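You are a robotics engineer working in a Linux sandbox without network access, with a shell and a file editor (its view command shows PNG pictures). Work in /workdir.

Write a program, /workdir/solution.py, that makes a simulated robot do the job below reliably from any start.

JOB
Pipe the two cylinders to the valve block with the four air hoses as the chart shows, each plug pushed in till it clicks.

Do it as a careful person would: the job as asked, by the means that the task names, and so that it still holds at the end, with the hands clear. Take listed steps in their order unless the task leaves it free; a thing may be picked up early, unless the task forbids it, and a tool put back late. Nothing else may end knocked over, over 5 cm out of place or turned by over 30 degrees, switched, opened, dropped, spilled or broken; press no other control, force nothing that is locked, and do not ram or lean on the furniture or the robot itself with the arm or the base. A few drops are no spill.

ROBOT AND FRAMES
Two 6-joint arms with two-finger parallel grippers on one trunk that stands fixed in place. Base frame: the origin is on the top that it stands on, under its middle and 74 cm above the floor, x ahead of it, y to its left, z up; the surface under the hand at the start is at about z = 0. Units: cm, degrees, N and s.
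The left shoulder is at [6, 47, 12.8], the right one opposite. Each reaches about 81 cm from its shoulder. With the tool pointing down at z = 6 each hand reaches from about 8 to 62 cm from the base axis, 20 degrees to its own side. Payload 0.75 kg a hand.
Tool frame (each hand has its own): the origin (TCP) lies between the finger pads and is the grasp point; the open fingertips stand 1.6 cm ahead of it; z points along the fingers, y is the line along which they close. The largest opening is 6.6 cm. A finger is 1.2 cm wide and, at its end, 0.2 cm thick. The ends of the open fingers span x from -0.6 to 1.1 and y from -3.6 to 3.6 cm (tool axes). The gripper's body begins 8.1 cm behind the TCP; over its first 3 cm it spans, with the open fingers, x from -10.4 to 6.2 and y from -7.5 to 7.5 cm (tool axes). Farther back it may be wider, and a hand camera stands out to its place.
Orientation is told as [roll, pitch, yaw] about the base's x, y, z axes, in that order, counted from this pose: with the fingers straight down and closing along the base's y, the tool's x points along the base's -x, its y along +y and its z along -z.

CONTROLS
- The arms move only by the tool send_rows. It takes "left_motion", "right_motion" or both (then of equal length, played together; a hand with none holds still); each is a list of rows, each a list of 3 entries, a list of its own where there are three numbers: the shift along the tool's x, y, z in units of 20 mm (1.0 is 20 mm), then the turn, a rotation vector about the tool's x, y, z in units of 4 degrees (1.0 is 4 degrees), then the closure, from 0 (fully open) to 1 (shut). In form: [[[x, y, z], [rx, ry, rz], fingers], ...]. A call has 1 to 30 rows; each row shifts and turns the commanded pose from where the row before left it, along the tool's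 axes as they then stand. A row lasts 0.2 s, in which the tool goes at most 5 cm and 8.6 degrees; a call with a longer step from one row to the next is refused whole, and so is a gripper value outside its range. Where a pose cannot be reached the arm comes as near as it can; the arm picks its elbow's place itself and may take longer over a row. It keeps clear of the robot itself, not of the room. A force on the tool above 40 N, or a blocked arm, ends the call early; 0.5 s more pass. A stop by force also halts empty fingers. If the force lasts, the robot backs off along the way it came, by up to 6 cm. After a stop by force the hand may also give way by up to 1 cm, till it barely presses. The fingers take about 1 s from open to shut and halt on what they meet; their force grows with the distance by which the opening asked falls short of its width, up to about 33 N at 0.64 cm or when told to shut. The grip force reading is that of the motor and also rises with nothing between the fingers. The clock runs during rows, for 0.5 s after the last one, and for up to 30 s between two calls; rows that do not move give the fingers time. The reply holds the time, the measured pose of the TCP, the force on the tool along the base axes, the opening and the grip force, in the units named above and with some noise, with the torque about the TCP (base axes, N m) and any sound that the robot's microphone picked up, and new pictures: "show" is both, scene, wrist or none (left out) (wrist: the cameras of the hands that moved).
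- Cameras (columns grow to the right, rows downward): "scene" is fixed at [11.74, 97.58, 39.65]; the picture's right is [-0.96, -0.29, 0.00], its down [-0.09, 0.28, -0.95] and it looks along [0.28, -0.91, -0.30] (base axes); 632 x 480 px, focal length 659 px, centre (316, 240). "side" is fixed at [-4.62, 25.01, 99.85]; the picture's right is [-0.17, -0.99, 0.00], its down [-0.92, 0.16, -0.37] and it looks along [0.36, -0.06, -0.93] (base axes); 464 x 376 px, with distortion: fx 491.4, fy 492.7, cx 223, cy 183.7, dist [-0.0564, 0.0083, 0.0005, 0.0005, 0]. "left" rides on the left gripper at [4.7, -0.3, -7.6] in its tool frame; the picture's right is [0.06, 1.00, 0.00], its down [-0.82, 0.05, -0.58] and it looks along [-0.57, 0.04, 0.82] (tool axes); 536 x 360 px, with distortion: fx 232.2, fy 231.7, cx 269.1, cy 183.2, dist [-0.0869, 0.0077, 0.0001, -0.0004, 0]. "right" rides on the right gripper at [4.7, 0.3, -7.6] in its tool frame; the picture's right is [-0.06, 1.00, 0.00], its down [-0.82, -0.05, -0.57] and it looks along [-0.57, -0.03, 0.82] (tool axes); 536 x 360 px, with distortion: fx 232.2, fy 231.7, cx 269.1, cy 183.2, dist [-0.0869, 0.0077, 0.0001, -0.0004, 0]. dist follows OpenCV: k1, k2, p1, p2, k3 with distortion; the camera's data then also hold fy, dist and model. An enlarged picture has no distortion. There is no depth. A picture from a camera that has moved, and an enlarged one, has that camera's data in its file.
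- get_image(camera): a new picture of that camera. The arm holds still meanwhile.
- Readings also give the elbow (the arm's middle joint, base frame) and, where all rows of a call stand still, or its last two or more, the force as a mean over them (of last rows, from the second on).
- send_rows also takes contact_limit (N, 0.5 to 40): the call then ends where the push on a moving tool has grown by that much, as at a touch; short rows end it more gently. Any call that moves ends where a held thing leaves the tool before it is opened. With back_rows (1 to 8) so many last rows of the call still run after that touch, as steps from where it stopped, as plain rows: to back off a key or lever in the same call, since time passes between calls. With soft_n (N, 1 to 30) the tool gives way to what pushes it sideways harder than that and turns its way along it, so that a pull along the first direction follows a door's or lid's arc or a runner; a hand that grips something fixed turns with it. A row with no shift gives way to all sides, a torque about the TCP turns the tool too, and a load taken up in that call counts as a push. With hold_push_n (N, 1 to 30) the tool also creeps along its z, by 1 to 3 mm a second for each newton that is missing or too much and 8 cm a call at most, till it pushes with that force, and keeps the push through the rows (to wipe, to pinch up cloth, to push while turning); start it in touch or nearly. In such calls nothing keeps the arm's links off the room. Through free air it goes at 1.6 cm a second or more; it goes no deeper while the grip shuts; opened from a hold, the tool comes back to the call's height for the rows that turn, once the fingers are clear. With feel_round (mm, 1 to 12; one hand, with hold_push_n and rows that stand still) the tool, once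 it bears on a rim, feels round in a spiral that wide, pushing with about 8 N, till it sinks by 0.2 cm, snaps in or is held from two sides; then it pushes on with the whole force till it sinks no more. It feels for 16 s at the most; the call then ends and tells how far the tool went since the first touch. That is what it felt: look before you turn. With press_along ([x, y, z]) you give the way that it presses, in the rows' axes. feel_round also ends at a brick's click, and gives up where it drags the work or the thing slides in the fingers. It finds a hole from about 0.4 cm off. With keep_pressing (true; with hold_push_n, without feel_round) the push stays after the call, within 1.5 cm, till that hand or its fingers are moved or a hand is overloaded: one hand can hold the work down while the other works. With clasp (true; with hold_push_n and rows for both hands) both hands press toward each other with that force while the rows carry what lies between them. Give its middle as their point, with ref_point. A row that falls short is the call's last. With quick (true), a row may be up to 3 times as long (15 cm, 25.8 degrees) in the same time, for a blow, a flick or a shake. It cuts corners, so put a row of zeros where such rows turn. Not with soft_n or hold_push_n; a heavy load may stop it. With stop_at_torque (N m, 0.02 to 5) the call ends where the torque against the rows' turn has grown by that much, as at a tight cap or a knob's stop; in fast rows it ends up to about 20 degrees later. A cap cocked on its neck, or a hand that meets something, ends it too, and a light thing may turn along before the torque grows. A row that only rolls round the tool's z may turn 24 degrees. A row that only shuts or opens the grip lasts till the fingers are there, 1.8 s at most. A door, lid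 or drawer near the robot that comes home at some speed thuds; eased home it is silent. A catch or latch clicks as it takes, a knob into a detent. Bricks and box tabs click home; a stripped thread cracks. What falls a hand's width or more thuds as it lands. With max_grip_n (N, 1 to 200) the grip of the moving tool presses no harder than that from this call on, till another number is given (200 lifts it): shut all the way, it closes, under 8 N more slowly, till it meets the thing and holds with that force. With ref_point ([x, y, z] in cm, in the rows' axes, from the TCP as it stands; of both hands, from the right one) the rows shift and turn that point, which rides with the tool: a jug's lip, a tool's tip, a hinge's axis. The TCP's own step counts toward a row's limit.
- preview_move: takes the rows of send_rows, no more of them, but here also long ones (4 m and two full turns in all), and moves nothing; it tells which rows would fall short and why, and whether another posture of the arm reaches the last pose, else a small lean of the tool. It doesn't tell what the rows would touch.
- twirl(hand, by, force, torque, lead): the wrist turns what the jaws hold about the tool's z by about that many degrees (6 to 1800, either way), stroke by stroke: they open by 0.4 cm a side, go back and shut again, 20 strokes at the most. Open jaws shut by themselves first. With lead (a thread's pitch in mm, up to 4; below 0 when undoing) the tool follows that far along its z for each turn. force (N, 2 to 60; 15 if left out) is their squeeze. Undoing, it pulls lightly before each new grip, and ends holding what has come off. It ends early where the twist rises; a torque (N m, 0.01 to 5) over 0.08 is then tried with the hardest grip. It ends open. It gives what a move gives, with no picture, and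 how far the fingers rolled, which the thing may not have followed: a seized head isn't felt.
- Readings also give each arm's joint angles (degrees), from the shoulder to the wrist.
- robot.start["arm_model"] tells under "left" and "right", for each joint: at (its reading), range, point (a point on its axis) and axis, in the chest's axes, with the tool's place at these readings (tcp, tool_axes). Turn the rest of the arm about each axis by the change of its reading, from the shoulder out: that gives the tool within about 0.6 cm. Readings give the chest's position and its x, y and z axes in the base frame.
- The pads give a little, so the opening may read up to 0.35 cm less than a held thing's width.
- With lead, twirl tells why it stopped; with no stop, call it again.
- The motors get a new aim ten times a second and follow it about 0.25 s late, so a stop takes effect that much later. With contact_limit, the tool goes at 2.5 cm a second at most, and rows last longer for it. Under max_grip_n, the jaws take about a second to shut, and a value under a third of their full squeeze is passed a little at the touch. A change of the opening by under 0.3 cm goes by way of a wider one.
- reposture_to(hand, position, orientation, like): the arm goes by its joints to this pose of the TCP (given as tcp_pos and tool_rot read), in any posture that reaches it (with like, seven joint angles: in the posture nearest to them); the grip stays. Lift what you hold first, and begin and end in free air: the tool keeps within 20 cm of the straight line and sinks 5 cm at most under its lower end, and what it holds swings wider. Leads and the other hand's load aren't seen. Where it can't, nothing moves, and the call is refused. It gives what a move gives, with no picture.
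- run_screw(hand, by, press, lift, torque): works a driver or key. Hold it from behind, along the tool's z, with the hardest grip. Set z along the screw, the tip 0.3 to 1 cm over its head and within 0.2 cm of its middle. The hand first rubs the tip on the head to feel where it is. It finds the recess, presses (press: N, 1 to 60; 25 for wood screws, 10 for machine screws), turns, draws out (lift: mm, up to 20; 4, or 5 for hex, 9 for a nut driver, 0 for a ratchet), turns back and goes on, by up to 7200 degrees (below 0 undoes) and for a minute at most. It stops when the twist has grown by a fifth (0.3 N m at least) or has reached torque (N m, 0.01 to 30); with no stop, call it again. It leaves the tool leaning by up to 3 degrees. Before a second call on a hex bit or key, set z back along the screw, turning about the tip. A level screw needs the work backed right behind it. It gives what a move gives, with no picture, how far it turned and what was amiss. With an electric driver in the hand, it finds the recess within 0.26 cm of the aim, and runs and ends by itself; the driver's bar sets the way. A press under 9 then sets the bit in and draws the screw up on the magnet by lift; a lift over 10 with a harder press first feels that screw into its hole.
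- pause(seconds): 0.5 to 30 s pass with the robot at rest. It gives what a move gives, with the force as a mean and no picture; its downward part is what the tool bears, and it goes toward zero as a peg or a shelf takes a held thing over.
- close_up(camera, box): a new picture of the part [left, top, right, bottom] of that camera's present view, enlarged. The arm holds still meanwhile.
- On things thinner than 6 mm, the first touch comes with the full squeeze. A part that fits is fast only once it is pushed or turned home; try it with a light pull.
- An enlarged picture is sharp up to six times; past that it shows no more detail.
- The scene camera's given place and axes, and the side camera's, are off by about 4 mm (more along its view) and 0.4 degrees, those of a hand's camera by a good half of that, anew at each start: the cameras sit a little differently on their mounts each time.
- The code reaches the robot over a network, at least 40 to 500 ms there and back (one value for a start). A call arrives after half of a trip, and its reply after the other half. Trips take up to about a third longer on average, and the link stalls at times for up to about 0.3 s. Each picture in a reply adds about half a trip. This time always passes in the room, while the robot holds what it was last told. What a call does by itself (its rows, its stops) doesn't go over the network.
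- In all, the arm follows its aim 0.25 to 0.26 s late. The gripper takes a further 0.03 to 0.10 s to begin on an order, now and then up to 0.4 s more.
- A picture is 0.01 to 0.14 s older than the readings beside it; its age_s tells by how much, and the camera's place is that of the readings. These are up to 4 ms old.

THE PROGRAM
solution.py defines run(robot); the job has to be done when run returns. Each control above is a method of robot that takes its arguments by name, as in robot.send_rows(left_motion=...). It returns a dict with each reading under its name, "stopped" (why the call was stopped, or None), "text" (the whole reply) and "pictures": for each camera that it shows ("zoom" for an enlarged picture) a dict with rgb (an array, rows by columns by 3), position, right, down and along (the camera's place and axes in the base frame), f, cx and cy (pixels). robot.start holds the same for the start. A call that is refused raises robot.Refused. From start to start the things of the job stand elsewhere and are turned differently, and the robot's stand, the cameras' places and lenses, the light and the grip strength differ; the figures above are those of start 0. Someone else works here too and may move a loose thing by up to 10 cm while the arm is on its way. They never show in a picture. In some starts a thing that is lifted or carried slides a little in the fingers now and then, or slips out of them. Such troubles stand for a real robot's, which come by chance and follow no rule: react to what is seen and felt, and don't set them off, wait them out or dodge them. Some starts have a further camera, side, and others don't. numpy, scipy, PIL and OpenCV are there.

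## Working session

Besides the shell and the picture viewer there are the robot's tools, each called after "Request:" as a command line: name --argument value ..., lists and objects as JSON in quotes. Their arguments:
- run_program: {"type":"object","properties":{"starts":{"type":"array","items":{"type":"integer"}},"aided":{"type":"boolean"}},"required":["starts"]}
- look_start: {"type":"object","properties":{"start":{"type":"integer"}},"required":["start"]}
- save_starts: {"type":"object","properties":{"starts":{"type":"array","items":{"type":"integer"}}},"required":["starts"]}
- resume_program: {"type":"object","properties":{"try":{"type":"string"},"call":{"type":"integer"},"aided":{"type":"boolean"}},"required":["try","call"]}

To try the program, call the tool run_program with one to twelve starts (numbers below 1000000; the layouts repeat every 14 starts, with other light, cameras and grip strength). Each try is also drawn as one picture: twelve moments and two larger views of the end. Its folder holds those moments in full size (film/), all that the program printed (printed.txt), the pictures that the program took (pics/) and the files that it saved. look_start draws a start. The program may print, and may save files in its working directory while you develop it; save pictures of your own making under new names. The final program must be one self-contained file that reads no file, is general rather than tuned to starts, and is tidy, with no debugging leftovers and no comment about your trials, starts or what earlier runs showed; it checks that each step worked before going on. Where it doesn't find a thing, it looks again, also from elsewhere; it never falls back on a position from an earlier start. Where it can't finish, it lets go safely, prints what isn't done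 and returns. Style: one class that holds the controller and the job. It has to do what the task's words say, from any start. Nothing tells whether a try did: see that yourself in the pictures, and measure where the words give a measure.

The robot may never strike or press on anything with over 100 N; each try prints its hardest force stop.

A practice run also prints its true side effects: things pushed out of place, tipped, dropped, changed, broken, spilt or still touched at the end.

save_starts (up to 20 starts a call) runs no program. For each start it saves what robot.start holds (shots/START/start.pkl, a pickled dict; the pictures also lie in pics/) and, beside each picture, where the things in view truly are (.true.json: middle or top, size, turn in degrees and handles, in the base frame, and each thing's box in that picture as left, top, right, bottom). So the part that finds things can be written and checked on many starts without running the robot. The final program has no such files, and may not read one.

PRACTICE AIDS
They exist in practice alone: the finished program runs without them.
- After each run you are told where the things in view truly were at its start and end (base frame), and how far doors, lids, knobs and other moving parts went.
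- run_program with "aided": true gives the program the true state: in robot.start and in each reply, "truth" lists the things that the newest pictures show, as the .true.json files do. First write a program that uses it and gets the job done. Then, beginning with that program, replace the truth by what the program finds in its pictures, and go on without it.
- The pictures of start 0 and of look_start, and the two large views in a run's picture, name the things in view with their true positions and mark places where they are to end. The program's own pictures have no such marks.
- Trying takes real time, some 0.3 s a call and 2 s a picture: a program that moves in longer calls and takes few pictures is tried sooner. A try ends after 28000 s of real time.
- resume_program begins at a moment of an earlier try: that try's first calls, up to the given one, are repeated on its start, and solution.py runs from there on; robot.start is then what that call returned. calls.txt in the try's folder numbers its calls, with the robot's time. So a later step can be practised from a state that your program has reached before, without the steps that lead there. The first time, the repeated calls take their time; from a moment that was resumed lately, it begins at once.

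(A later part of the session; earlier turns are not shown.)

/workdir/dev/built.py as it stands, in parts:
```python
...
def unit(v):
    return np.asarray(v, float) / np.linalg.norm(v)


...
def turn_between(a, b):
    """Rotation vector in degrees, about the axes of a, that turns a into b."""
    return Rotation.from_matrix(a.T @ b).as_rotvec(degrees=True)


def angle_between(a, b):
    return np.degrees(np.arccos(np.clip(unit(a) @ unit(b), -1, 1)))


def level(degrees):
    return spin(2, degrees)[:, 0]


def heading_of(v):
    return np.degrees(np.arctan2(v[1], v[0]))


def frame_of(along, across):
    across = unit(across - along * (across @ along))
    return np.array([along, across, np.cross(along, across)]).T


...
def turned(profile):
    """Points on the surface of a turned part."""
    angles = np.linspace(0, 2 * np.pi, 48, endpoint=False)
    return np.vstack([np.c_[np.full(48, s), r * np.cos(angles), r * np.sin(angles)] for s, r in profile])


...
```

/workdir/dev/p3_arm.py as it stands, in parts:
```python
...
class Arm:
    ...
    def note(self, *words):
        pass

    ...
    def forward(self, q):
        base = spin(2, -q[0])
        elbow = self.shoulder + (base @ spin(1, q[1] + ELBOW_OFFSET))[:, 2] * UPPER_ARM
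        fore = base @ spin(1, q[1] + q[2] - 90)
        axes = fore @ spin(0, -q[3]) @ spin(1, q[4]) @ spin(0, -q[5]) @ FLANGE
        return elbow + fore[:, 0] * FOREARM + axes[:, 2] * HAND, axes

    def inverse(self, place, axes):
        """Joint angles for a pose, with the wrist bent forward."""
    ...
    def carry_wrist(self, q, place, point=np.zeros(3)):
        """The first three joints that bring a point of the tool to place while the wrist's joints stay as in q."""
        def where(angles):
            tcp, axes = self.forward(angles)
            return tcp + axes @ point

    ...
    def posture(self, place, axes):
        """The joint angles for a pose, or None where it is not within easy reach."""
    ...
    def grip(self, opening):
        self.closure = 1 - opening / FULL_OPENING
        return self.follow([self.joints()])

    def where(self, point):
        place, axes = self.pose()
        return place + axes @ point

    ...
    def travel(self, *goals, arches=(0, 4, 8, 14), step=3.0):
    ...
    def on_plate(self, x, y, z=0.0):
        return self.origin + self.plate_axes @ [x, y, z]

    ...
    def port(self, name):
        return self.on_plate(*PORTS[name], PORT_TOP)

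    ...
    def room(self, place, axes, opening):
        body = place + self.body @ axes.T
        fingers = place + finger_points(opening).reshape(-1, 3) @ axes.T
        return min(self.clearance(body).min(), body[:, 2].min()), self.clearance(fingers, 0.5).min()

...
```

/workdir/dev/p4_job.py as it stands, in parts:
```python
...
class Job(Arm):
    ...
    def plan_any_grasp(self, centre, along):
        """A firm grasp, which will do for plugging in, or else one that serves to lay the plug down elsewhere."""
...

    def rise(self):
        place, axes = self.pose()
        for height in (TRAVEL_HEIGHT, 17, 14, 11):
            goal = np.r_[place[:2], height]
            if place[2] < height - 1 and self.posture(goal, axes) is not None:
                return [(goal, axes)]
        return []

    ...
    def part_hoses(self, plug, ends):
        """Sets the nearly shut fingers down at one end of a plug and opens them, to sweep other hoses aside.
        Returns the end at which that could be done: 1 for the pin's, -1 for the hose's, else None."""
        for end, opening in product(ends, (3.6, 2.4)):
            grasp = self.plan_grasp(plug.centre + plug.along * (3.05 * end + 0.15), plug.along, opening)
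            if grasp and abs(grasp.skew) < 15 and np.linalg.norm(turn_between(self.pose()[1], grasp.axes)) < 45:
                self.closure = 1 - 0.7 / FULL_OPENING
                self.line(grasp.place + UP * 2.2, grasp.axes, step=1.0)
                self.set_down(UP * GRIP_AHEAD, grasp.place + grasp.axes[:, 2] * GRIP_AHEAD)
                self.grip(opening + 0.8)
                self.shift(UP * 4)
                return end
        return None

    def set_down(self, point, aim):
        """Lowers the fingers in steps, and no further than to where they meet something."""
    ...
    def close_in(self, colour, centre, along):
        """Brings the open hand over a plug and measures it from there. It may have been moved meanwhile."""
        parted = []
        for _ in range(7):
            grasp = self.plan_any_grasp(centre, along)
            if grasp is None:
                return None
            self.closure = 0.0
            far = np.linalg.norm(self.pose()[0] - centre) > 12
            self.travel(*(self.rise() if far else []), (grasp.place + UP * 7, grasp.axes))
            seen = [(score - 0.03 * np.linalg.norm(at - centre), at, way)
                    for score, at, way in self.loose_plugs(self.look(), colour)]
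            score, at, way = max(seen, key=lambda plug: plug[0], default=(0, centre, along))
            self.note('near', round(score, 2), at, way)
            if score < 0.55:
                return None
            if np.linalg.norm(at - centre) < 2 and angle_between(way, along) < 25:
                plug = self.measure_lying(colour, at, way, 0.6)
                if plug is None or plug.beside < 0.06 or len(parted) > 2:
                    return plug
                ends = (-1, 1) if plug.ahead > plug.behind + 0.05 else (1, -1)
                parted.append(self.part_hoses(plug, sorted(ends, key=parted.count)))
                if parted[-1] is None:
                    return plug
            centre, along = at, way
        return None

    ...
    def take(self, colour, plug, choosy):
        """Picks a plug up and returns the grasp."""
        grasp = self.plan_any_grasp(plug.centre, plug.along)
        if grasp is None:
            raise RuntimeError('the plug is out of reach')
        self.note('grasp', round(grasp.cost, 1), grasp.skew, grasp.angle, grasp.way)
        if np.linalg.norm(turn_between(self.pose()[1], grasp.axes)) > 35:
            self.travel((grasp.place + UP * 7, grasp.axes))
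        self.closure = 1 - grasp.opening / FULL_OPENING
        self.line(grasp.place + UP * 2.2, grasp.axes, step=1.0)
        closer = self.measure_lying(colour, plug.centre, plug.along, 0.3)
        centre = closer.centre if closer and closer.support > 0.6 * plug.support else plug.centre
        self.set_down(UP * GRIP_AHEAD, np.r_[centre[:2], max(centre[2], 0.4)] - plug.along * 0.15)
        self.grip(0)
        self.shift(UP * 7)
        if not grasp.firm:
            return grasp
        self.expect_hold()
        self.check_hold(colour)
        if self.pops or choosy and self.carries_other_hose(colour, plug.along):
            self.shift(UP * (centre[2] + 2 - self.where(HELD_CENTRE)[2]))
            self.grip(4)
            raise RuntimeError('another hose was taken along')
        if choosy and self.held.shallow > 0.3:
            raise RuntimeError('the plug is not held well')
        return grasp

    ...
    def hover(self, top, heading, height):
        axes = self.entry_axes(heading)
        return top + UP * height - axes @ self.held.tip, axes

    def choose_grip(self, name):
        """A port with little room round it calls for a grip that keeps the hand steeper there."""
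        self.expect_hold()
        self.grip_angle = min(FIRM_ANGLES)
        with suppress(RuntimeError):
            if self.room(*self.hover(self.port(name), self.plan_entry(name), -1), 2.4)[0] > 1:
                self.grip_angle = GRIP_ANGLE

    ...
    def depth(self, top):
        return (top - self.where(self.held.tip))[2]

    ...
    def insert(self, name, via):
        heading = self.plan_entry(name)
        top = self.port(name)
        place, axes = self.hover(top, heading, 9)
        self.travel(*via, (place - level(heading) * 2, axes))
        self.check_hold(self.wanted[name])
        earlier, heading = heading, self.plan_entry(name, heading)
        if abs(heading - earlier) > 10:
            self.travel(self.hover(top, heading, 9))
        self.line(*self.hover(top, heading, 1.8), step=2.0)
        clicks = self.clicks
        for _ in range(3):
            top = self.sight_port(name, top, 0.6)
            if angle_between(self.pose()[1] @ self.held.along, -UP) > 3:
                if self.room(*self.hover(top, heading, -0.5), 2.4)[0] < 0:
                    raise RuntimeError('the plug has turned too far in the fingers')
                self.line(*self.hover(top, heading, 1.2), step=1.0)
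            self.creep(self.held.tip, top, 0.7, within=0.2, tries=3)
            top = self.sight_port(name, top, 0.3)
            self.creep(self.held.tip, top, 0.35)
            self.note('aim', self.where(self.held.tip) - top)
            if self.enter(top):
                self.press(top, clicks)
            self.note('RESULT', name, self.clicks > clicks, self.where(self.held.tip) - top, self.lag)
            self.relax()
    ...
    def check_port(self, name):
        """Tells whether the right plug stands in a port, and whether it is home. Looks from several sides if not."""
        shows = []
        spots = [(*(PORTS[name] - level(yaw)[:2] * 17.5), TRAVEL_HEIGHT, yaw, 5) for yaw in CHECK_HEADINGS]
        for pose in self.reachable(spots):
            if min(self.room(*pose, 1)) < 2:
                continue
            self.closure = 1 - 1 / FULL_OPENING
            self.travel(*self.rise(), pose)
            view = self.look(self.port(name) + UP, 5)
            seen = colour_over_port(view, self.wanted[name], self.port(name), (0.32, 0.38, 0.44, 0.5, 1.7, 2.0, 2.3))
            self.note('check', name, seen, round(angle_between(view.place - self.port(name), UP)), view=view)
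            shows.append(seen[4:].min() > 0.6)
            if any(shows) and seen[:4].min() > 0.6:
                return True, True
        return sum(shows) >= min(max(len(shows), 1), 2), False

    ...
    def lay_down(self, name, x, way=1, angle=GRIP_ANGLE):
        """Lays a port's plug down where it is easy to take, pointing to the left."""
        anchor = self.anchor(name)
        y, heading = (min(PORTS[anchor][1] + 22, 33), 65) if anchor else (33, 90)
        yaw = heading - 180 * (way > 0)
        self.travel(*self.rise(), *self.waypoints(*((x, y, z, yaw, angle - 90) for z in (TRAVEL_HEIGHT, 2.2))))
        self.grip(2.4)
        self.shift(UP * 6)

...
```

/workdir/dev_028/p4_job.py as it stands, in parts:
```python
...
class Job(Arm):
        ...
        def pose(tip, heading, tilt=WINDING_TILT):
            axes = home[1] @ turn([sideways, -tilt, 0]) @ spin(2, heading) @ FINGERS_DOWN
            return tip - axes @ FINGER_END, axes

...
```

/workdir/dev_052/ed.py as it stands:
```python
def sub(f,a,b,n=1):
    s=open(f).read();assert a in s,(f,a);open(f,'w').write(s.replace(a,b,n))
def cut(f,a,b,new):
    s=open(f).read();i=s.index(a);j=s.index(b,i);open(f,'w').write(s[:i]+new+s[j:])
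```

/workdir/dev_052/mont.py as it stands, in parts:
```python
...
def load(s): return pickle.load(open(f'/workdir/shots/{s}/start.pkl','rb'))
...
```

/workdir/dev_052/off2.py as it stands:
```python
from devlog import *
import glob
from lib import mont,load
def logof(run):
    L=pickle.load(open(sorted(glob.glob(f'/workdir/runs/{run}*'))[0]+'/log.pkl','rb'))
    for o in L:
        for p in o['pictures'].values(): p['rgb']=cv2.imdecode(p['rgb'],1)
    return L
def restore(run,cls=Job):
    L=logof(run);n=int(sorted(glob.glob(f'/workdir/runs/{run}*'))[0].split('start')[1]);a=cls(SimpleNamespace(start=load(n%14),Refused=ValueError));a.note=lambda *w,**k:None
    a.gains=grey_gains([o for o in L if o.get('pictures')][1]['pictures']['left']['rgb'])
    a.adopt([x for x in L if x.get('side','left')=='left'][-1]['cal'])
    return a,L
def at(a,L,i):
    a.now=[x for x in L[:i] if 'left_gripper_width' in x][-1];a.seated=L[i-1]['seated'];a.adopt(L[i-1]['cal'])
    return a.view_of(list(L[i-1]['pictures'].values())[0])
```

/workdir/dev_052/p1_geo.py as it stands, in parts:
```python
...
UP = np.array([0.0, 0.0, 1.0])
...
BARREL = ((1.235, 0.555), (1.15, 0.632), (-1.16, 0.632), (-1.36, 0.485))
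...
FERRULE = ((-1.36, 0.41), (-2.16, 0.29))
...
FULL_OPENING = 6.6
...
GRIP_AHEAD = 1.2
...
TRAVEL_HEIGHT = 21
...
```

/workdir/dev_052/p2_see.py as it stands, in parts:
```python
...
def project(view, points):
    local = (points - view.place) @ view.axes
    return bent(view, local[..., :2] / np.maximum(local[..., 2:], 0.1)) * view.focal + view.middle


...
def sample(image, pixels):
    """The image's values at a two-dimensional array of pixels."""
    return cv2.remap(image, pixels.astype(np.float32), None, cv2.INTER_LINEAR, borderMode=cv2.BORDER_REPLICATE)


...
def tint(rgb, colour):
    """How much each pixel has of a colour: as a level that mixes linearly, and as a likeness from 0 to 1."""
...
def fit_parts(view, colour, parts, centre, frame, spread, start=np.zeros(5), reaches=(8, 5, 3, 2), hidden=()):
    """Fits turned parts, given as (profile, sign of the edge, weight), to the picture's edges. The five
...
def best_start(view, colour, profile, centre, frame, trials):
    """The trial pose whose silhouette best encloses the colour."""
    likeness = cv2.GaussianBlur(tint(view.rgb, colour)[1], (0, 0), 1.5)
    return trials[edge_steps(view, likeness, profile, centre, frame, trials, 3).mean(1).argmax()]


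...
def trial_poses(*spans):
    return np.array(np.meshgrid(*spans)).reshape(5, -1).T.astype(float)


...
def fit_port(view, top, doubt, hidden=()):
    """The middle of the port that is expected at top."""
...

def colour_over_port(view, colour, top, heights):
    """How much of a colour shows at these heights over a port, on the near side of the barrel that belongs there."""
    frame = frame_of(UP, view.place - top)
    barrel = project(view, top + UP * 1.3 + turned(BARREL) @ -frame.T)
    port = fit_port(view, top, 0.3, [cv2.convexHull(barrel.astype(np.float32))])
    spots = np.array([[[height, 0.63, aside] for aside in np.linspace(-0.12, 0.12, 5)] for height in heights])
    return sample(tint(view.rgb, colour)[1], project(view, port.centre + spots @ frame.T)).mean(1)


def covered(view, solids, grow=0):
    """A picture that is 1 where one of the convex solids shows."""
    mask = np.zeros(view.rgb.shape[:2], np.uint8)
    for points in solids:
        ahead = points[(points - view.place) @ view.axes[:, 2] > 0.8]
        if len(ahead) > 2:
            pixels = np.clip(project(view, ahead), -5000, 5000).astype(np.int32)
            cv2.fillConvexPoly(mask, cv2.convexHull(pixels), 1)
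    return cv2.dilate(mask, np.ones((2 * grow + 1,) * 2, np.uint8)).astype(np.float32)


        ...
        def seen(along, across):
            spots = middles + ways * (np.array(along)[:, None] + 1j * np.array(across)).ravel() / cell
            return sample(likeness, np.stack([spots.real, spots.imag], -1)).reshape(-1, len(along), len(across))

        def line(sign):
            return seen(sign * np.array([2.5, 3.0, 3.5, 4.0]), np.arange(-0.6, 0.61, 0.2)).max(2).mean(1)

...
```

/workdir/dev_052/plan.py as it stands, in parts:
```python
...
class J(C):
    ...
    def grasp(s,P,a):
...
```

```bash
cd /workdir/dev; cat > /tmp/e65.py <<'E'
from ed import *
cut('p2_see.py','def colour_over_port(','def covered(','''def plug_over_port(view, colour, top):
    """Tells whether a barrel of the colour shows over a port, and whether it reaches right down to the collar."""
    centre, near = top + UP * 1.3, level(heading_of(view.place - top))
    frame = frame_of(-UP, np.cross(UP, near))
    barrel = project(view, centre + turned(BARREL) @ frame.T)
    top = fit_port(view, top, 0.3, [cv2.convexHull(barrel.astype(np.float32))]).centre
    row = top + near * 0.63 + np.outer(np.linspace(-0.12, 0.12, 5), frame[:, 1])
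    spots = np.array([row + UP * height for height in (0.32, 0.38, 0.44, 0.5, 1.7, 2.0, 2.3)])
    tinted = sample(tint(view.rgb, colour)[1], project(view, spots)).mean(1) > 0.6
    trials = trial_poses(np.arange(-0.9, 0.2, 0.05), np.linspace(-0.15, 0.15, 7), 0, 0, (-4, 0, 4))
    start = best_start(view, colour, BARREL, top + UP * 1.3, frame, trials)
    fit = fit_parts(view, colour, ((BARREL, 1, 1), (FERRULE, 0, 0.5)), top + UP * 1.3, frame,
                    np.array([1, 0.1, 0.01, 6, 3]), start, (4, 3, 2))
    upward = frame_of(unit(view.place - top), UP)[:, 1]
    gap = (fit.centre + fit.along * 1.2 - top) @ upward / upward[2]
    global DBG; DBG = gap
    return tinted[4:].all(), tinted[:4].all() and gap < 0.19


''')
sub('p2_see.py','''    centre, near = top + UP * 1.3, level(heading_of(view.place - top))
''','''    near = level(heading_of(view.place - top))
''')
sub('p2_see.py','''project(view, centre + turned(BARREL) @ frame.T)
    top = fit''','''project(view, top + UP * 1.3 + turned(BARREL) @ frame.T)
    top = fit''')
sub('p4_job.py','''            seen = colour_over_port(view, self.wanted[name], self.port(name), (0.32, 0.38, 0.44, 0.5, 1.7, 2.0, 2.3))
            self.note('check', name, seen, round(angle_between(view.place - self.port(name), UP)), view=view)
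            shows.append(seen[4:].min() > 0.6)
            if any(shows) and seen[:4].min() > 0.6:
''','''            shown, home = plug_over_port(view, self.wanted[name], self.port(name))
            self.note('check', name, [shown, home], round(angle_between(view.place - self.port(name), UP)), view=view)
            shows.append(shown)
            if any(shows) and home:
''')
sub('p4_job.py','''    def choose_grip(self''','''    def poised(self, top, heading, height):
        """Like hover, but leaning so that the plug comes upright as the arm lowers it with a stiff wrist."""
        upright = self.inverse(*self.hover(top, heading, -0.4))
        return self.forward(self.carry_wrist(upright, top + UP * height, self.held.tip))

    def choose_grip(self''')
sub('p4_job.py','self.line(*self.hover(top, heading, 1.8), step=2.0)','self.line(*self.poised(top, heading, 1.8), step=2.0)')
sub('p4_job.py','''            if angle_between(self.pose()[1] @ self.held.along, -UP) > 3:
''','''            axes = self.poised(top, heading, -self.depth(top))[1]
            if angle_between(self.pose()[1] @ self.held.along, axes @ self.held.along) > 3:
''')
sub('p4_job.py','self.line(*self.hover(top, heading, 1.2), step=1.0)','self.line(*self.poised(top, heading, 1.2), step=1.0)')
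sub('p4_job.py','''for z in (TRAVEL_HEIGHT, 2.2))))
''','''for z in (TRAVEL_HEIGHT, 4))))
        self.set_down(UP * GRIP_AHEAD, np.r_[self.where(UP * GRIP_AHEAD)[:2], 1.1])
''')
sub('p4_job.py','''            self.travel(*(self.rise() if far else []), (grasp.place + UP * 7, grasp.axes))
''','''            self.travel(*(self.rise() if far else []), self.above(grasp))
''')
sub('p4_job.py','''    def rise(self):''','''    def above(self, grasp):
        """A pose over a grasp that leaves the open fingers room."""
        poses = [(grasp.place + UP * height, grasp.axes) for height in (7, 9, 11, 13, 15, 17)]
        return max((pose for pose in poses if self.posture(*pose) is not None),
                   key=lambda pose: min(self.room(*pose, FULL_OPENING)[1], 1.5))

    def rise(self):''')
sub('p4_job.py','''        if np.linalg.norm(turn_between(self.pose()[1], grasp.axes)) > 35:
            self.travel((grasp.place + UP * 7, grasp.axes))
        self.closure = 1 - grasp.opening / FULL_OPENING
''','''        self.grip(grasp.opening)
        if np.linalg.norm(turn_between(self.pose()[1], grasp.axes)) > 35:
            self.travel(self.above(grasp))
''')
sub('p4_job.py','''                self.closure = 1 - 0.7 / FULL_OPENING
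                self.line(''','''                self.grip(0.7)
                self.line(''')
E
PYTHONPATH=. python /tmp/e65.py; cat > chk_test.py <<'E'
from off2 import *
import p2_see,collections
D=pickle.load(open('/tmp/chk.pkl','rb'))
G=collections.defaultdict(list)
for o in D:
    if not o['truth']: continue
    c,p,tilt=o['truth'];v=o['view'];v.rgb=v.rgb.astype(float)
    r=plug_over_port(v,c,o['top']);G[c,round(p[2],1)].append((*r,p2_see.DBG))
for k in sorted(G): 
    g=np.array(G[k]);print(k,len(g),g[:,0].sum(),g[:,1].sum(),np.percentile(g[:,2],[0,10,50,90,100]))
E
python chk_test.py
cat > t_above.py <<'E'
from off2 import *
a,L=restore('055_start48');a.seated={}
for x,y,h in [(30,23.4,-24),(33.2,24.3,8),(22,0,90),(23.5,0,90),(23.5,0,-90),(21,0,90),(12,0,90),(11,10,90),(10.5,16,90),(22,10,0),(27,24,30),(8,12,90),(35,25,0)]:
    g=a.plan_any_grasp(a.on_plate(x,y,.65),a.plate_axes@level(h))
    if g: p=a.above(g);print(x,y,h,(p[0]-g.place)[2].round(1),np.round(a.room(*p,6.6),1),np.round(a.room(g.place+UP*7,g.axes,6.6),1))
    else: print(x,y,h,None)
E
python t_above.py
```

```text
('black', 5.8) 24 24.0 24.0 [-0.12 -0.05  0.    0.04  0.08]
('black', 5.9) 28 26.0 27.0 [-0.1  -0.02  0.04  0.07  0.09]
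('black', 6.0) 1 1.0 1.0 [0.18 0.18 0.18 0.18 0.18]
('black', 6.2) 3 3.0 0.0 [0.29 0.29 0.31 0.32 0.32]
('blue', 5.8) 1 1.0 1.0 [0.01 0.01 0.01 0.01 0.01]
('blue', 5.9) 46 46.0 44.0 [-0.13 -0.04  0.06  0.11  0.56]
('blue', 6.0) 1 1.0 1.0 [0.15 0.15 0.15 0.15 0.15]
('red', 5.8) 3 3.0 3.0 [-0.04 -0.04 -0.03 -0.01 -0.  ]
('red', 5.9) 49 49.0 49.0 [-0.05 -0.02  0.02  0.1   0.13]
('yellow', 5.8) 16 16.0 16.0 [-0.03 -0.01 -0.    0.01  0.01]
('yellow', 5.9) 38 32.0 36.0 [-0.04 -0.02  0.02  0.05  0.08]
30 23.4 -24 9.0 [4.6 2.1] [4.5 1.1]
33.2 24.3 8 15.0 [5.6 2. ] [ 3.3 -0.1]
22 0 90 7.0 [5.2 4.1] [5.2 4.1]
23.5 0 90 7.0 [5.2 2.9] [5.2 2.9]
23.5 0 -90 7.0 [5.2 2.9] [5.2 2.9]
21 0 90 7.0 [4.7 4.7] [4.7 4.7]
12 0 90 7.0 [7.3 3.1] [7.3 3.1]
11 10 90 7.0 [6.  3.3] [6.  3.3]
10.5 16 90 7.0 [9.8 4.1] [9.8 4.1]
22 10 0 7.0 [6.3 6.5] [6.3 6.5]
27 24 30 9.0 [7.  1.9] [6.  0.9]
8 12 90 None
35 25 0 17.0 [5.9 1.7] [2.9 0.2]
```

```bash
cd /workdir/dev; sed -i '/global DBG/d' p2_see.py; python build.py /tmp/b.py; cat /workdir/solution.py
```

```text
unused: []
long: [] lines 1820
import sys; sys.path.insert(0,'/workdir/dev')
from devlog import *
def run(robot): X(robot).go()
```

Request:
run_program --starts '[34,48,54,113,124,132,104,110,69,60,63,56]' --aided true

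```text
start 34: the program ran to its end; ended at 408 s after 329 calls; force stops 0; side effects: none; picture: runs/056_start34/film.png
truly, at the start (base frame, cm): blue air hose middle [34.4, 24.4, 0.4]; blue hose plug middle [30.4, 45.0, 0.6], turned -168.0 degrees; blue hose plug middle [38.2, 3.8, 0.6], turned 6.0 degrees; yellow air hose middle [31.4, 15.0, 0.3]; yellow hose plug middle [29.4, 35.8, 0.6], turned 12.0 degrees; yellow hose plug middle [31.5, -6.0, 0.6], turned -180.0 degrees; red air hose middle [39.9, 14.1, 0.3]; red hose plug middle [40.0, 35.1, 0.6], turned 0.0 degrees; red hose plug middle [39.7, -6.9, 0.6], turned 180.0 degrees; black air hose middle [35.4, 15.2, 0.3]; black hose plug middle [36.7, 36.1, 0.6], turned 178.0 degrees; black hose plug middle [34.7, -5.7, 0.6], turned -1.0 degrees; leaflet middle [52.2, -63.0, 13.3], turned -90.0 degrees; plug-in relay middle [26.8, -37.2, 2.0], turned -90.0 degrees; main board middle [38.8, -30.0, 2.5], turned -90.0 degrees; relay unit chassis middle [25.3, -56.0, 4.1], turned -90.0 degrees
truly, at the end (base frame, cm): blue air hose middle [26.4, 22.6, 12.5]; blue hose plug middle [18.2, 20.4, 5.9], turned -19.0 degrees; blue hose plug middle [23.9, 31.5, 5.8], turned 33.0 degrees; yellow air hose middle [15.3, 3.7, 9.0]; yellow hose plug middle [18.2, 16.8, 5.9], turned -15.0 degrees; yellow hose plug middle [17.5, -1.5, 5.8], turned 7.0 degrees; red air hose middle [22.9, 23.5, 13.3]; red hose plug middle [17.5, 31.5, 5.8], turned 33.0 degrees; red hose plug middle [18.2, 13.2, 5.9], turned 163.0 degrees; black air hose middle [27.0, 3.0, 6.0]; black hose plug middle [23.9, -1.5, 5.9], turned -45.0 degrees; black hose plug middle [18.3, 9.6, 5.8], turned 129.0 degrees; plug-in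 relay middle [26.8, -37.2, 2.0], turned -90.0 degrees; power converter middle [20.8, -37.2, 1.8], turned -90.0 degrees; plug-in relay middle [26.8, -32.4, 2.0], turned -90.0 degrees; logic card middle [20.8, -32.4, 2.3], turned -90.0 degrees
DONE {'LIFT DOWN': 'black', 'LIFT UP': 'yellow', '4': 'black', '3': 'red', '2': 'yellow', '1': 'blue', 'LID DOWN': 'blue', 'LID UP': 'red'} 0

start 48: the program ran to its end; ended at 653 s after 366 calls; force stops 0; side effects: none; picture: runs/056_start48/film.png
truly, at the start (base frame, cm): blue air hose middle [34.4, 24.4, 0.4]; blue hose plug middle [30.4, 45.0, 0.6], turned -168.0 degrees; blue hose plug middle [38.2, 3.8, 0.6], turned 6.0 degrees; yellow air hose middle [31.4, 15.0, 0.3]; yellow hose plug middle [29.4, 35.8, 0.6], turned 12.0 degrees; yellow hose plug middle [31.5, -6.0, 0.6], turned -180.0 degrees; red air hose middle [39.9, 14.1, 0.3]; red hose plug middle [40.0, 35.1, 0.6], turned 0.0 degrees; red hose plug middle [39.7, -6.9, 0.6], turned 180.0 degrees; black air hose middle [35.4, 15.2, 0.3]; black hose plug middle [36.7, 36.1, 0.6], turned 178.0 degrees; black hose plug middle [34.7, -5.7, 0.6], turned -1.0 degrees; leaflet middle [52.2, -63.0, 13.3], turned -90.0 degrees; plug-in relay middle [26.8, -37.2, 2.0], turned -90.0 degrees; main board middle [38.8, -30.0, 2.5], turned -90.0 degrees; relay unit chassis middle [25.3, -56.0, 4.1], turned -90.0 degrees
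truly, at the end (base frame, cm): blue air hose middle [25.7, 21.8, 12.4]; blue hose plug middle [18.3, 20.4, 5.8], turned -20.0 degrees; blue hose plug middle [23.9, 31.5, 5.8], turned 37.0 degrees; yellow air hose middle [15.2, 3.8, 8.5]; yellow hose plug middle [18.2, 16.8, 5.9], turned -17.0 degrees; yellow hose plug middle [17.6, -1.5, 5.9], turned 9.0 degrees; red air hose middle [23.1, 21.5, 9.9]; red hose plug middle [17.5, 31.4, 5.9], turned 21.0 degrees; red hose plug middle [18.3, 13.2, 5.8], turned 158.0 degrees; black air hose middle [25.5, 2.2, 5.4]; black hose plug middle [23.9, -1.5, 5.9], turned -45.0 degrees; black hose plug middle [18.3, 9.7, 5.9], turned 120.0 degrees; plug-in relay middle [26.8, -37.2, 2.0], turned -90.0 degrees; power converter middle [20.8, -37.2, 1.8], turned -90.0 degrees; plug-in relay middle [26.8, -32.4, 2.0], turned -90.0 degrees; logic card middle [20.8, -32.4, 2.3], turned -90.0 degrees
DONE {'LIFT DOWN': 'black', 'LIFT UP': 'yellow', '4': 'black', '3': 'red', '2': 'yellow', '1': 'blue', 'LID DOWN': 'blue', 'LID UP': 'red'} 0

start 54: the program ran to its end; ended at 445 s after 319 calls; force stops 0; side effects: none; picture: runs/056_start54/film.png
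truly, at the start (base frame, cm): blue air hose middle [38.4, 15.0, 0.3]; blue hose plug middle [38.5, 36.0, 0.6], turned 180.0 degrees; blue hose plug middle [38.5, -6.0, 0.6], turned 0.0 degrees; yellow air hose middle [29.7, 7.4, 0.3]; yellow hose plug middle [30.9, 28.3, 0.6], turned -4.0 degrees; yellow hose plug middle [28.3, -13.6, 0.6], turned 176.0 degrees; red air hose middle [41.8, 15.0, 0.3]; red hose plug middle [41.7, 36.0, 0.6], turned 0.0 degrees; red hose plug middle [41.7, -6.0, 0.6], turned 180.0 degrees; black air hose middle [34.4, 21.0, 0.3]; black hose plug middle [32.5, 41.9, 0.7], turned -175.0 degrees; black hose plug middle [36.4, 0.1, 0.7], turned 5.0 degrees; leaflet middle [52.2, -63.0, 13.3], turned -90.0 degrees; plug-in relay middle [26.8, -37.2, 2.0], turned -90.0 degrees; main board middle [38.8, -30.0, 2.5], turned -90.0 degrees; relay unit chassis middle [25.3, -56.0, 4.1], turned -90.0 degrees
truly, at the end (base frame, cm): blue air hose middle [26.3, 22.1, 12.0]; blue hose plug middle [18.3, 20.4, 5.8], turned -20.0 degrees; blue hose plug middle [23.9, 31.5, 5.8], turned 39.0 degrees; yellow air hose middle [14.4, 4.7, 10.9]; yellow hose plug middle [18.3, 16.8, 5.8], turned -17.0 degrees; yellow hose plug middle [17.5, -1.6, 5.9], turned 24.0 degrees; red air hose middle [23.2, 21.6, 9.6]; red hose plug middle [17.5, 31.5, 6.0], turned 32.0 degrees; red hose plug middle [18.3, 13.2, 5.8], turned 161.0 degrees; black air hose middle [26.8, 3.2, 6.2]; black hose plug middle [23.8, -1.5, 5.9], turned -31.0 degrees; black hose plug middle [18.3, 9.6, 5.8], turned 96.0 degrees; plug-in relay middle [26.8, -37.2, 2.0], turned -90.0 degrees; power converter middle [20.8, -37.2, 1.8], turned -90.0 degrees; plug-in relay middle [26.8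, -32.4, 2.0], turned -90.0 degrees; logic card middle [20.8, -32.4, 2.3], turned -90.0 degrees
DONE {'LIFT DOWN': 'black', 'LIFT UP': 'yellow', '4': 'black', '3': 'red', '2': 'yellow', '1': 'blue', 'LID DOWN': 'blue', 'LID UP': 'red'} 0

start 113: the program ran to its end; ended at 621 s after 361 calls; force stops 0; side effects: none; picture: runs/056_start113/film.png
truly, at the start (base frame, cm): blue air hose middle [36.3, 7.5, 0.4]; blue hose plug middle [35.4, 28.4, 0.6], turned 0.0 degrees; blue hose plug middle [36.6, -13.5, 0.6], turned 180.0 degrees; yellow air hose middle [32.0, 5.7, 0.3]; yellow hose plug middle [31.3, 26.7, 0.6], turned 2.0 degrees; yellow hose plug middle [32.4, -15.3, 0.6], turned -179.0 degrees; red air hose middle [41.6, 14.4, 0.3]; red hose plug middle [41.7, 35.4, 0.6], turned 0.0 degrees; red hose plug middle [41.4, -6.5, 0.6], turned 180.0 degrees; black air hose middle [37.3, 21.3, 0.3]; black hose plug middle [40.5, 41.7, 0.7], turned 179.0 degrees; black hose plug middle [33.6, 0.9, 0.7], turned 178.0 degrees; leaflet middle [52.2, -63.0, 13.3], turned -90.0 degrees; plug-in relay middle [26.8, -37.2, 2.0], turned -90.0 degrees; main board middle [38.8, -30.0, 2.5], turned -90.0 degrees; relay unit chassis middle [25.3, -56.0, 4.1], turned -90.0 degrees
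truly, at the end (base frame, cm): blue air hose middle [25.8, 21.6, 9.5]; blue hose plug middle [18.3, 20.4, 5.8], turned 128.0 degrees; blue hose plug middle [23.9, 31.5, 5.8], turned -158.0 degrees; yellow air hose middle [14.6, 4.8, 11.9]; yellow hose plug middle [18.3, 16.8, 5.8], turned -18.0 degrees; yellow hose plug middle [17.5, -1.5, 5.8], turned 10.0 degrees; red air hose middle [22.8, 19.4, 9.5]; red hose plug middle [17.5, 31.5, 5.8], turned 40.0 degrees; red hose plug middle [18.3, 13.2, 5.8], turned 166.0 degrees; black air hose middle [26.8, 3.3, 6.1]; black hose plug middle [23.9, -1.5, 5.9], turned -41.0 degrees; black hose plug middle [18.3, 9.6, 5.8], turned 94.0 degrees; plug-in relay middle [26.8, -37.2, 2.0], turned -90.0 degrees; power converter middle [20.8, -37.2, 1.8], turned -90.0 degrees; plug-in relay middle [26.8, -32.4, 2.0], turned -90.0 degrees; logic card middle [20.8, -32.4, 2.3], turned -90.0 degrees
    > TROUBLE another hose was taken along
DONE {'LIFT DOWN': 'black', 'LIFT UP': 'yellow', '4': 'black', '3': 'red', '2': 'yellow', '1': 'blue', 'LID DOWN': 'blue', 'LID UP': 'red'} 0

start 124: the program ran to its end; ended at 579 s after 471 calls; force stops 0; side effects: none; picture: runs/056_start124/film.png
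truly, at the start (base frame, cm): blue air hose middle [38.4, 15.0, 0.3]; blue hose plug middle [38.5, 36.0, 0.6], turned 180.0 degrees; blue hose plug middle [38.5, -6.0, 0.6], turned 0.0 degrees; yellow air hose middle [29.7, 7.4, 0.3]; yellow hose plug middle [30.9, 28.3, 0.6], turned -4.0 degrees; yellow hose plug middle [28.3, -13.6, 0.6], turned 176.0 degrees; red air hose middle [41.8, 15.0, 0.3]; red hose plug middle [41.7, 36.0, 0.6], turned 0.0 degrees; red hose plug middle [41.7, -6.0, 0.6], turned 180.0 degrees; black air hose middle [34.4, 21.0, 0.3]; black hose plug middle [32.5, 41.9, 0.7], turned -175.0 degrees; black hose plug middle [36.4, 0.1, 0.7], turned 5.0 degrees; leaflet middle [52.2, -63.0, 13.3], turned -90.0 degrees; plug-in relay middle [26.8, -37.2, 2.0], turned -90.0 degrees; main board middle [38.8, -30.0, 2.5], turned -90.0 degrees; relay unit chassis middle [25.3, -56.0, 4.1], turned -90.0 degrees
truly, at the end (base frame, cm): blue air hose middle [26.7, 21.8, 9.1]; blue hose plug middle [18.3, 20.4, 5.8], turned -33.0 degrees; blue hose plug middle [23.9, 31.5, 5.8], turned 25.0 degrees; yellow air hose middle [14.8, 4.5, 10.6]; yellow hose plug middle [18.3, 16.8, 5.8], turned -15.0 degrees; yellow hose plug middle [17.5, -1.4, 5.9], turned 46.0 degrees; red air hose middle [23.3, 21.7, 10.3]; red hose plug middle [17.6, 31.5, 5.9], turned 135.0 degrees; red hose plug middle [18.3, 13.2, 5.8], turned -159.0 degrees; black air hose middle [27.0, 3.2, 6.1]; black hose plug middle [23.9, -1.5, 5.8], turned -32.0 degrees; black hose plug middle [18.3, 9.6, 5.8], turned 122.0 degrees; plug-in relay middle [26.8, -37.2, 2.0], turned -90.0 degrees; power converter middle [20.8, -37.2, 1.8], turned -90.0 degrees; plug-in relay middle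 [26.8, -32.4, 2.0], turned -90.0 degrees; logic card middle [20.8, -32.4, 2.3], turned -90.0 degrees
    > TROUBLE the plug did not click into LID UP
DONE {'LIFT DOWN': 'black', 'LIFT UP': 'yellow', '4': 'black', '3': 'red', '2': 'yellow', '1': 'blue', 'LID DOWN': 'blue', 'LID UP': 'red'} 0

start 132: the program ran to its end; ended at 487 s after 345 calls; force stops 0; side effects: none; picture: runs/056_start132/film.png
truly, at the start (base frame, cm): blue air hose middle [34.4, 24.4, 0.4]; blue hose plug middle [30.4, 45.0, 0.6], turned -168.0 degrees; blue hose plug middle [38.2, 3.8, 0.6], turned 6.0 degrees; yellow air hose middle [31.4, 15.0, 0.3]; yellow hose plug middle [29.4, 35.8, 0.6], turned 12.0 degrees; yellow hose plug middle [31.5, -6.0, 0.6], turned -180.0 degrees; red air hose middle [39.9, 14.1, 0.3]; red hose plug middle [40.0, 35.1, 0.6], turned 0.0 degrees; red hose plug middle [39.7, -6.9, 0.6], turned 180.0 degrees; black air hose middle [35.4, 15.2, 0.3]; black hose plug middle [36.7, 36.1, 0.6], turned 178.0 degrees; black hose plug middle [34.7, -5.7, 0.6], turned -1.0 degrees; leaflet middle [52.2, -63.0, 13.3], turned -90.0 degrees; plug-in relay middle [26.8, -37.2, 2.0], turned -90.0 degrees; main board middle [38.8, -30.0, 2.5], turned -90.0 degrees; relay unit chassis middle [25.3, -56.0, 4.1], turned -90.0 degrees
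truly, at the end (base frame, cm): blue air hose middle [26.2, 21.5, 11.0]; blue hose plug middle [18.3, 20.4, 5.8], turned -29.0 degrees; blue hose plug middle [23.9, 31.5, 5.8], turned 40.0 degrees; yellow air hose middle [14.6, 5.0, 11.2]; yellow hose plug middle [18.3, 16.8, 5.8], turned -17.0 degrees; yellow hose plug middle [17.5, -1.5, 5.8], turned 39.0 degrees; red air hose middle [23.6, 21.4, 10.0]; red hose plug middle [17.4, 31.4, 5.9], turned 35.0 degrees; red hose plug middle [18.3, 13.2, 5.8], turned 164.0 degrees; black air hose middle [26.0, 2.4, 5.6]; black hose plug middle [23.9, -1.5, 5.8], turned -43.0 degrees; black hose plug middle [18.3, 9.6, 5.8], turned 93.0 degrees; plug-in relay middle [26.8, -37.2, 2.0], turned -90.0 degrees; power converter middle [20.8, -37.2, 1.8], turned -90.0 degrees; plug-in relay middle [26.8, -32.4, 2.0], turned -90.0 degrees; logic card middle [20.8, -32.4, 2.3], turned -90.0 degrees
DONE {'LIFT DOWN': 'black', 'LIFT UP': 'yellow', '4': 'black', '3': 'red', '2': 'yellow', '1': 'blue', 'LID DOWN': 'blue', 'LID UP': 'red'} 0

start 104: the program ran to its end; ended at 458 s after 324 calls; force stops 0; side effects: none; picture: runs/056_start104/film.png
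truly, at the start (base frame, cm): blue air hose middle [34.4, 24.4, 0.4]; blue hose plug middle [30.4, 45.0, 0.6], turned -168.0 degrees; blue hose plug middle [38.2, 3.8, 0.6], turned 6.0 degrees; yellow air hose middle [31.4, 15.0, 0.3]; yellow hose plug middle [29.4, 35.8, 0.6], turned 12.0 degrees; yellow hose plug middle [31.5, -6.0, 0.6], turned -180.0 degrees; red air hose middle [39.9, 14.1, 0.3]; red hose plug middle [40.0, 35.1, 0.6], turned 0.0 degrees; red hose plug middle [39.7, -6.9, 0.6], turned 180.0 degrees; black air hose middle [35.4, 15.2, 0.3]; black hose plug middle [36.7, 36.1, 0.6], turned 178.0 degrees; black hose plug middle [34.7, -5.7, 0.6], turned -1.0 degrees; leaflet middle [52.2, -63.0, 13.3], turned -90.0 degrees; plug-in relay middle [26.8, -37.2, 2.0], turned -90.0 degrees; main board middle [38.8, -30.0, 2.5], turned -90.0 degrees; relay unit chassis middle [25.3, -56.0, 4.1], turned -90.0 degrees
truly, at the end (base frame, cm): blue air hose middle [25.8, 21.2, 10.8]; blue hose plug middle [18.3, 20.4, 5.8], turned -20.0 degrees; blue hose plug middle [23.9, 31.5, 5.9], turned 22.0 degrees; yellow air hose middle [14.5, 5.1, 11.4]; yellow hose plug middle [18.3, 16.8, 5.9], turned -13.0 degrees; yellow hose plug middle [17.5, -1.5, 5.8], turned 31.0 degrees; red air hose middle [23.5, 21.3, 10.2]; red hose plug middle [17.5, 31.4, 5.9], turned 26.0 degrees; red hose plug middle [18.2, 13.2, 5.8], turned 165.0 degrees; black air hose middle [26.8, 3.2, 6.1]; black hose plug middle [23.9, -1.5, 5.8], turned -39.0 degrees; black hose plug middle [18.3, 9.6, 5.8], turned 104.0 degrees; plug-in relay middle [26.8, -37.2, 2.0], turned -90.0 degrees; power converter middle [20.8, -37.2, 1.8], turned -90.0 degrees; plug-in relay middle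 [26.8, -32.4, 2.0], turned -90.0 degrees; logic card middle [20.8, -32.4, 2.3], turned -90.0 degrees
DONE {'LIFT DOWN': 'black', 'LIFT UP': 'yellow', '4': 'black', '3': 'red', '2': 'yellow', '1': 'blue', 'LID DOWN': 'blue', 'LID UP': 'red'} 0

start 110: the program ran to its end; ended at 556 s after 325 calls; force stops 0; side effects: none; picture: runs/056_start110/film.png
truly, at the start (base frame, cm): blue air hose middle [38.4, 15.0, 0.3]; blue hose plug middle [38.5, 36.0, 0.6], turned 180.0 degrees; blue hose plug middle [38.5, -6.0, 0.6], turned 0.0 degrees; yellow air hose middle [29.7, 7.4, 0.3]; yellow hose plug middle [30.9, 28.3, 0.6], turned -4.0 degrees; yellow hose plug middle [28.3, -13.6, 0.6], turned 176.0 degrees; red air hose middle [41.8, 15.0, 0.3]; red hose plug middle [41.7, 36.0, 0.6], turned 0.0 degrees; red hose plug middle [41.7, -6.0, 0.6], turned 180.0 degrees; black air hose middle [34.4, 21.0, 0.3]; black hose plug middle [32.5, 41.9, 0.7], turned -175.0 degrees; black hose plug middle [36.4, 0.1, 0.7], turned 5.0 degrees; plug-in relay middle [26.8, -22.8, 2.0], turned -90.0 degrees; red fuse middle [20.8, -22.8, 1.9], turned -90.0 degrees; air line chart middle [53.2, 15.0, 13.3], turned -90.0 degrees; plug-in relay middle [26.8, -27.6, 2.0], turned -90.0 degrees
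truly, at the end (base frame, cm): blue air hose middle [27.0, 22.1, 9.3]; blue hose plug middle [18.3, 20.4, 5.8], turned -34.0 degrees; blue hose plug middle [23.9, 31.5, 5.8], turned 24.0 degrees; yellow air hose middle [14.7, 5.0, 12.3]; yellow hose plug middle [18.3, 16.8, 5.8], turned -17.0 degrees; yellow hose plug middle [17.5, -1.6, 5.8], turned 24.0 degrees; red air hose middle [20.3, 18.7, 10.3]; red hose plug middle [17.6, 31.5, 5.9], turned 36.0 degrees; red hose plug middle [18.3, 13.2, 5.8], turned 148.0 degrees; black air hose middle [26.9, 2.7, 6.3]; black hose plug middle [23.9, -1.5, 5.8], turned -31.0 degrees; black hose plug middle [18.3, 9.7, 5.8], turned 76.0 degrees; plug-in relay middle [26.8, -37.2, 2.0], turned -90.0 degrees; power converter middle [20.8, -37.2, 1.8], turned -90.0 degrees; plug-in relay middle [26.8, -32.4, 2.0], turned -90.0 degrees; logic card middle [20.8, -32.4, 2.3], turned -90.0 degrees
DONE {'LIFT DOWN': 'black', 'LIFT UP': 'yellow', '4': 'black', '3': 'red', '2': 'yellow', '1': 'blue', 'LID DOWN': 'blue', 'LID UP': 'red'} 0

start 69: the program ran to its end; ended at 634 s after 407 calls; force stops 0; side effects: none; picture: runs/056_start69/film.png
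truly, at the start (base frame, cm): blue air hose middle [43.4, 15.0, 0.3]; blue hose plug middle [43.2, 35.9, 0.6], turned -175.0 degrees; blue hose plug middle [43.6, -6.0, 0.6], turned 1.0 degrees; yellow air hose middle [36.5, 13.3, 0.3]; yellow hose plug middle [36.2, 34.3, 0.6], turned 0.0 degrees; yellow hose plug middle [36.6, -7.7, 0.6], turned -180.0 degrees; red air hose middle [41.1, 27.0, 0.4]; red hose plug middle [40.8, 47.7, 0.6], turned -172.0 degrees; red hose plug middle [41.0, 6.2, 0.6], turned 7.0 degrees; black air hose middle [40.0, 15.0, 0.3]; black hose plug middle [40.0, 36.0, 0.7], turned -180.0 degrees; black hose plug middle [40.0, -6.0, 0.7], turned 1.0 degrees; plug-in relay middle [31.8, -22.8, 2.0], turned -90.0 degrees; red fuse middle [25.8, -22.8, 1.9], turned -90.0 degrees; air line chart middle [58.2, 15.0, 13.3], turned -90.0 degrees; terminal plug middle [19.8, -26.0, 1.7], turned -90.0 degrees
truly, at the end (base frame, cm): blue air hose middle [30.5, 20.8, 8.4]; blue hose plug middle [23.2, 20.4, 5.9], turned -30.0 degrees; blue hose plug middle [28.9, 31.5, 5.8], turned 44.0 degrees; yellow air hose middle [28.6, 5.2, 9.6]; yellow hose plug middle [23.3, 16.8, 5.8], turned -12.0 degrees; yellow hose plug middle [22.5, -1.5, 5.9], turned 108.0 degrees; red air hose middle [27.6, 23.5, 9.2]; red hose plug middle [22.5, 31.6, 5.8], turned -106.0 degrees; red hose plug middle [23.2, 13.2, 6.0], turned 102.0 degrees; black air hose middle [31.2, 1.7, 10.2]; black hose plug middle [28.9, -1.5, 5.8], turned -26.0 degrees; black hose plug middle [23.3, 9.6, 5.8], turned 128.0 degrees; power converter middle [25.8, -37.2, 1.8], turned -90.0 degrees; logic card middle [25.8, -32.4, 2.3], turned -90.0 degrees; plug-in relay middle [31.8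, -37.2, 2.0], turned -90.0 degrees; terminal plug middle [19.8, -34.0, 1.7], turned -90.0 degrees
DONE {'LIFT DOWN': 'black', 'LIFT UP': 'yellow', '4': 'black', '3': 'red', '2': 'yellow', '1': 'blue', 'LID DOWN': 'blue', 'LID UP': 'red'} 0

start 60: the program ran to its end; ended at 756 s after 490 calls; force stops 0; side effects: none; picture: runs/056_start60/film.png
truly, at the start (base frame, cm): blue air hose middle [41.7, 24.6, 0.5]; blue hose plug middle [38.6, 45.0, 0.7], turned 14.0 degrees; blue hose plug middle [38.8, 4.2, 0.7], turned 168.0 degrees; yellow air hose middle [39.7, 7.8, 0.4]; yellow hose plug middle [34.8, 27.7, 0.6], turned 26.0 degrees; yellow hose plug middle [40.5, -13.1, 0.6], turned -179.0 degrees; red air hose middle [47.7, 21.4, 0.4]; red hose plug middle [50.6, 42.0, 0.7], turned 176.0 degrees; red hose plug middle [45.5, 0.7, 0.6], turned -5.0 degrees; black air hose middle [38.0, 13.6, 0.4]; black hose plug middle [46.9, 32.2, 0.7], turned 147.0 degrees; black hose plug middle [36.0, -6.6, 0.6], turned 7.0 degrees; plug-in relay middle [31.8, -22.8, 2.0], turned -90.0 degrees; red fuse middle [25.8, -22.8, 1.9], turned -90.0 degrees; terminal plug middle [19.8, -26.0, 1.7], turned -90.0 degrees; plug-in relay middle [31.8, -27.6, 2.0], turned -90.0 degrees
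truly, at the end (base frame, cm): blue air hose middle [31.2, 22.0, 10.3]; blue hose plug middle [23.3, 20.4, 5.8], turned 176.0 degrees; blue hose plug middle [28.9, 31.6, 5.9], turned 154.0 degrees; yellow air hose middle [21.1, 3.3, 8.1]; yellow hose plug middle [23.3, 16.8, 5.8], turned -23.0 degrees; yellow hose plug middle [22.5, -1.5, 5.8], turned 116.0 degrees; red air hose middle [17.5, 19.1, 8.7]; red hose plug middle [22.5, 31.5, 5.8], turned 71.0 degrees; red hose plug middle [23.2, 13.2, 5.9], turned -36.0 degrees; black air hose middle [32.6, 4.2, 9.9]; black hose plug middle [28.9, -1.5, 5.8], turned -112.0 degrees; black hose plug middle [23.3, 9.6, 5.8], turned 170.0 degrees; power converter middle [25.8, -37.2, 1.8], turned -90.0 degrees; logic card middle [25.8, -32.4, 2.3], turned -90.0 degrees; plug-in relay middle [31.8, -37.2, 2.0], turned -90.0 degrees; terminal plug middle [19.8, -34.0, 1.7], turned -90.0 degrees
    > TROUBLE the plug has slipped in the fingers
DONE {'LIFT DOWN': 'black', 'LIFT UP': 'yellow', '4': 'black', '3': 'red', '2': 'yellow', '1': 'blue', 'LID DOWN': 'blue', 'LID UP': 'red'} 0

start 63: the program ran to its end; ended at 436 s after 318 calls; force stops 0; side effects: none; picture: runs/056_start63/film.png
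truly, at the start (base frame, cm): blue air hose middle [48.4, 15.0, 0.3]; blue hose plug middle [48.5, 36.0, 0.6], turned -180.0 degrees; blue hose plug middle [48.5, -6.0, 0.6], turned 0.0 degrees; yellow air hose middle [41.0, 15.4, 0.3]; yellow hose plug middle [41.0, 36.4, 0.6], turned 0.0 degrees; yellow hose plug middle [40.8, -5.6, 0.6], turned 180.0 degrees; red air hose middle [51.8, 15.0, 0.3]; red hose plug middle [51.7, 36.0, 0.6], turned 0.0 degrees; red hose plug middle [51.7, -6.0, 0.6], turned 180.0 degrees; black air hose middle [44.9, 19.3, 0.3]; black hose plug middle [44.8, 40.3, 0.7], turned -180.0 degrees; black hose plug middle [45.1, -1.7, 0.7], turned 0.0 degrees; plug-in relay middle [36.8, -22.8, 2.0], turned -90.0 degrees; red fuse middle [30.8, -22.8, 1.9], turned -90.0 degrees; plug-in relay middle [36.8, -27.6, 2.0], turned -90.0 degrees; yellow fuse middle [30.8, -27.6, 1.9], turned -90.0 degrees
truly, at the end (base frame, cm): blue air hose middle [37.2, 22.5, 9.0]; blue hose plug middle [28.3, 20.4, 5.8], turned -15.0 degrees; blue hose plug middle [33.9, 31.6, 5.8], turned 66.0 degrees; yellow air hose middle [24.8, 4.2, 8.6]; yellow hose plug middle [28.3, 16.8, 5.8], turned -14.0 degrees; yellow hose plug middle [27.5, -1.5, 5.8], turned 89.0 degrees; red air hose middle [24.6, 18.1, 8.0]; red hose plug middle [27.5, 31.5, 5.8], turned -105.0 degrees; red hose plug middle [28.3, 13.2, 5.8], turned 155.0 degrees; black air hose middle [37.6, 3.7, 9.5]; black hose plug middle [33.9, -1.5, 5.8], turned -22.0 degrees; black hose plug middle [28.3, 9.6, 5.8], turned 84.0 degrees; power converter middle [30.8, -37.2, 1.8], turned -90.0 degrees; terminal plug middle [24.8, -34.0, 1.7], turned -90.0 degrees; logic card middle [30.8, -32.4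, 2.3], turned -90.0 degrees; plug-in relay middle [36.8, -37.2, 2.0], turned -90.0 degrees
DONE {'LIFT DOWN': 'black', 'LIFT UP': 'yellow', '4': 'black', '3': 'red', '2': 'yellow', '1': 'blue', 'LID DOWN': 'blue', 'LID UP': 'red'} 0

start 56: the program ran to its end; ended at 709 s after 497 calls; force stops 0; side effects: none; picture: runs/056_start56/film.png
truly, at the start (base frame, cm): blue air hose middle [42.7, 6.4, 0.3]; blue hose plug middle [43.2, 27.4, 0.6], turned 179.0 degrees; blue hose plug middle [42.2, -14.6, 0.6], turned 0.0 degrees; yellow air hose middle [38.1, 21.1, 0.3]; yellow hose plug middle [39.2, 42.0, 0.6], turned -4.0 degrees; yellow hose plug middle [36.8, 0.2, 0.6], turned 177.0 degrees; red air hose middle [48.9, 21.5, 0.4]; red hose plug middle [51.7, 42.2, 0.7], turned -12.0 degrees; red hose plug middle [46.3, 0.8, 0.6], turned 175.0 degrees; black air hose middle [41.3, 12.6, 0.5]; black hose plug middle [40.8, 33.6, 0.6], turned -180.0 degrees; black hose plug middle [45.4, -7.7, 0.6], turned 19.0 degrees; plug-in relay middle [31.8, -37.2, 2.0], turned -90.0 degrees; relay unit chassis middle [30.3, -56.0, 4.1], turned -90.0 degrees; plug-in relay middle [31.8, -32.4, 2.0], turned -90.0 degrees; power converter middle [25.8, -37.2, 1.8], turned -90.0 degrees
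truly, at the end (base frame, cm): blue air hose middle [31.8, 22.2, 8.3]; blue hose plug middle [23.3, 20.4, 5.8], turned -32.0 degrees; blue hose plug middle [28.9, 31.5, 5.8], turned 56.0 degrees; yellow air hose middle [19.9, 4.2, 8.4]; yellow hose plug middle [23.3, 16.8, 5.8], turned -16.0 degrees; yellow hose plug middle [22.4, -1.5, 5.9], turned 96.0 degrees; red air hose middle [26.4, 19.6, 8.6]; red hose plug middle [22.5, 31.5, 5.8], turned -47.0 degrees; red hose plug middle [23.3, 13.2, 5.8], turned -168.0 degrees; black air hose middle [32.6, 3.5, 9.9]; black hose plug middle [28.8, -1.5, 5.9], turned -30.0 degrees; black hose plug middle [23.3, 9.6, 5.8], turned 87.0 degrees; power converter middle [25.8, -37.2, 1.8], turned -90.0 degrees; plug-in relay middle [31.8, -37.2, 2.0], turned -90.0 degrees; logic card middle [25.8, -32.4, 2.3], turned -90.0 degrees; terminal plug middle [19.8, -34.0, 1.7], turned -90.0 degrees
DONE {'LIFT DOWN': 'black', 'LIFT UP': 'yellow', '4': 'black', '3': 'red', '2': 'yellow', '1': 'blue', 'LID DOWN': 'blue', 'LID UP': 'red'} 0
```

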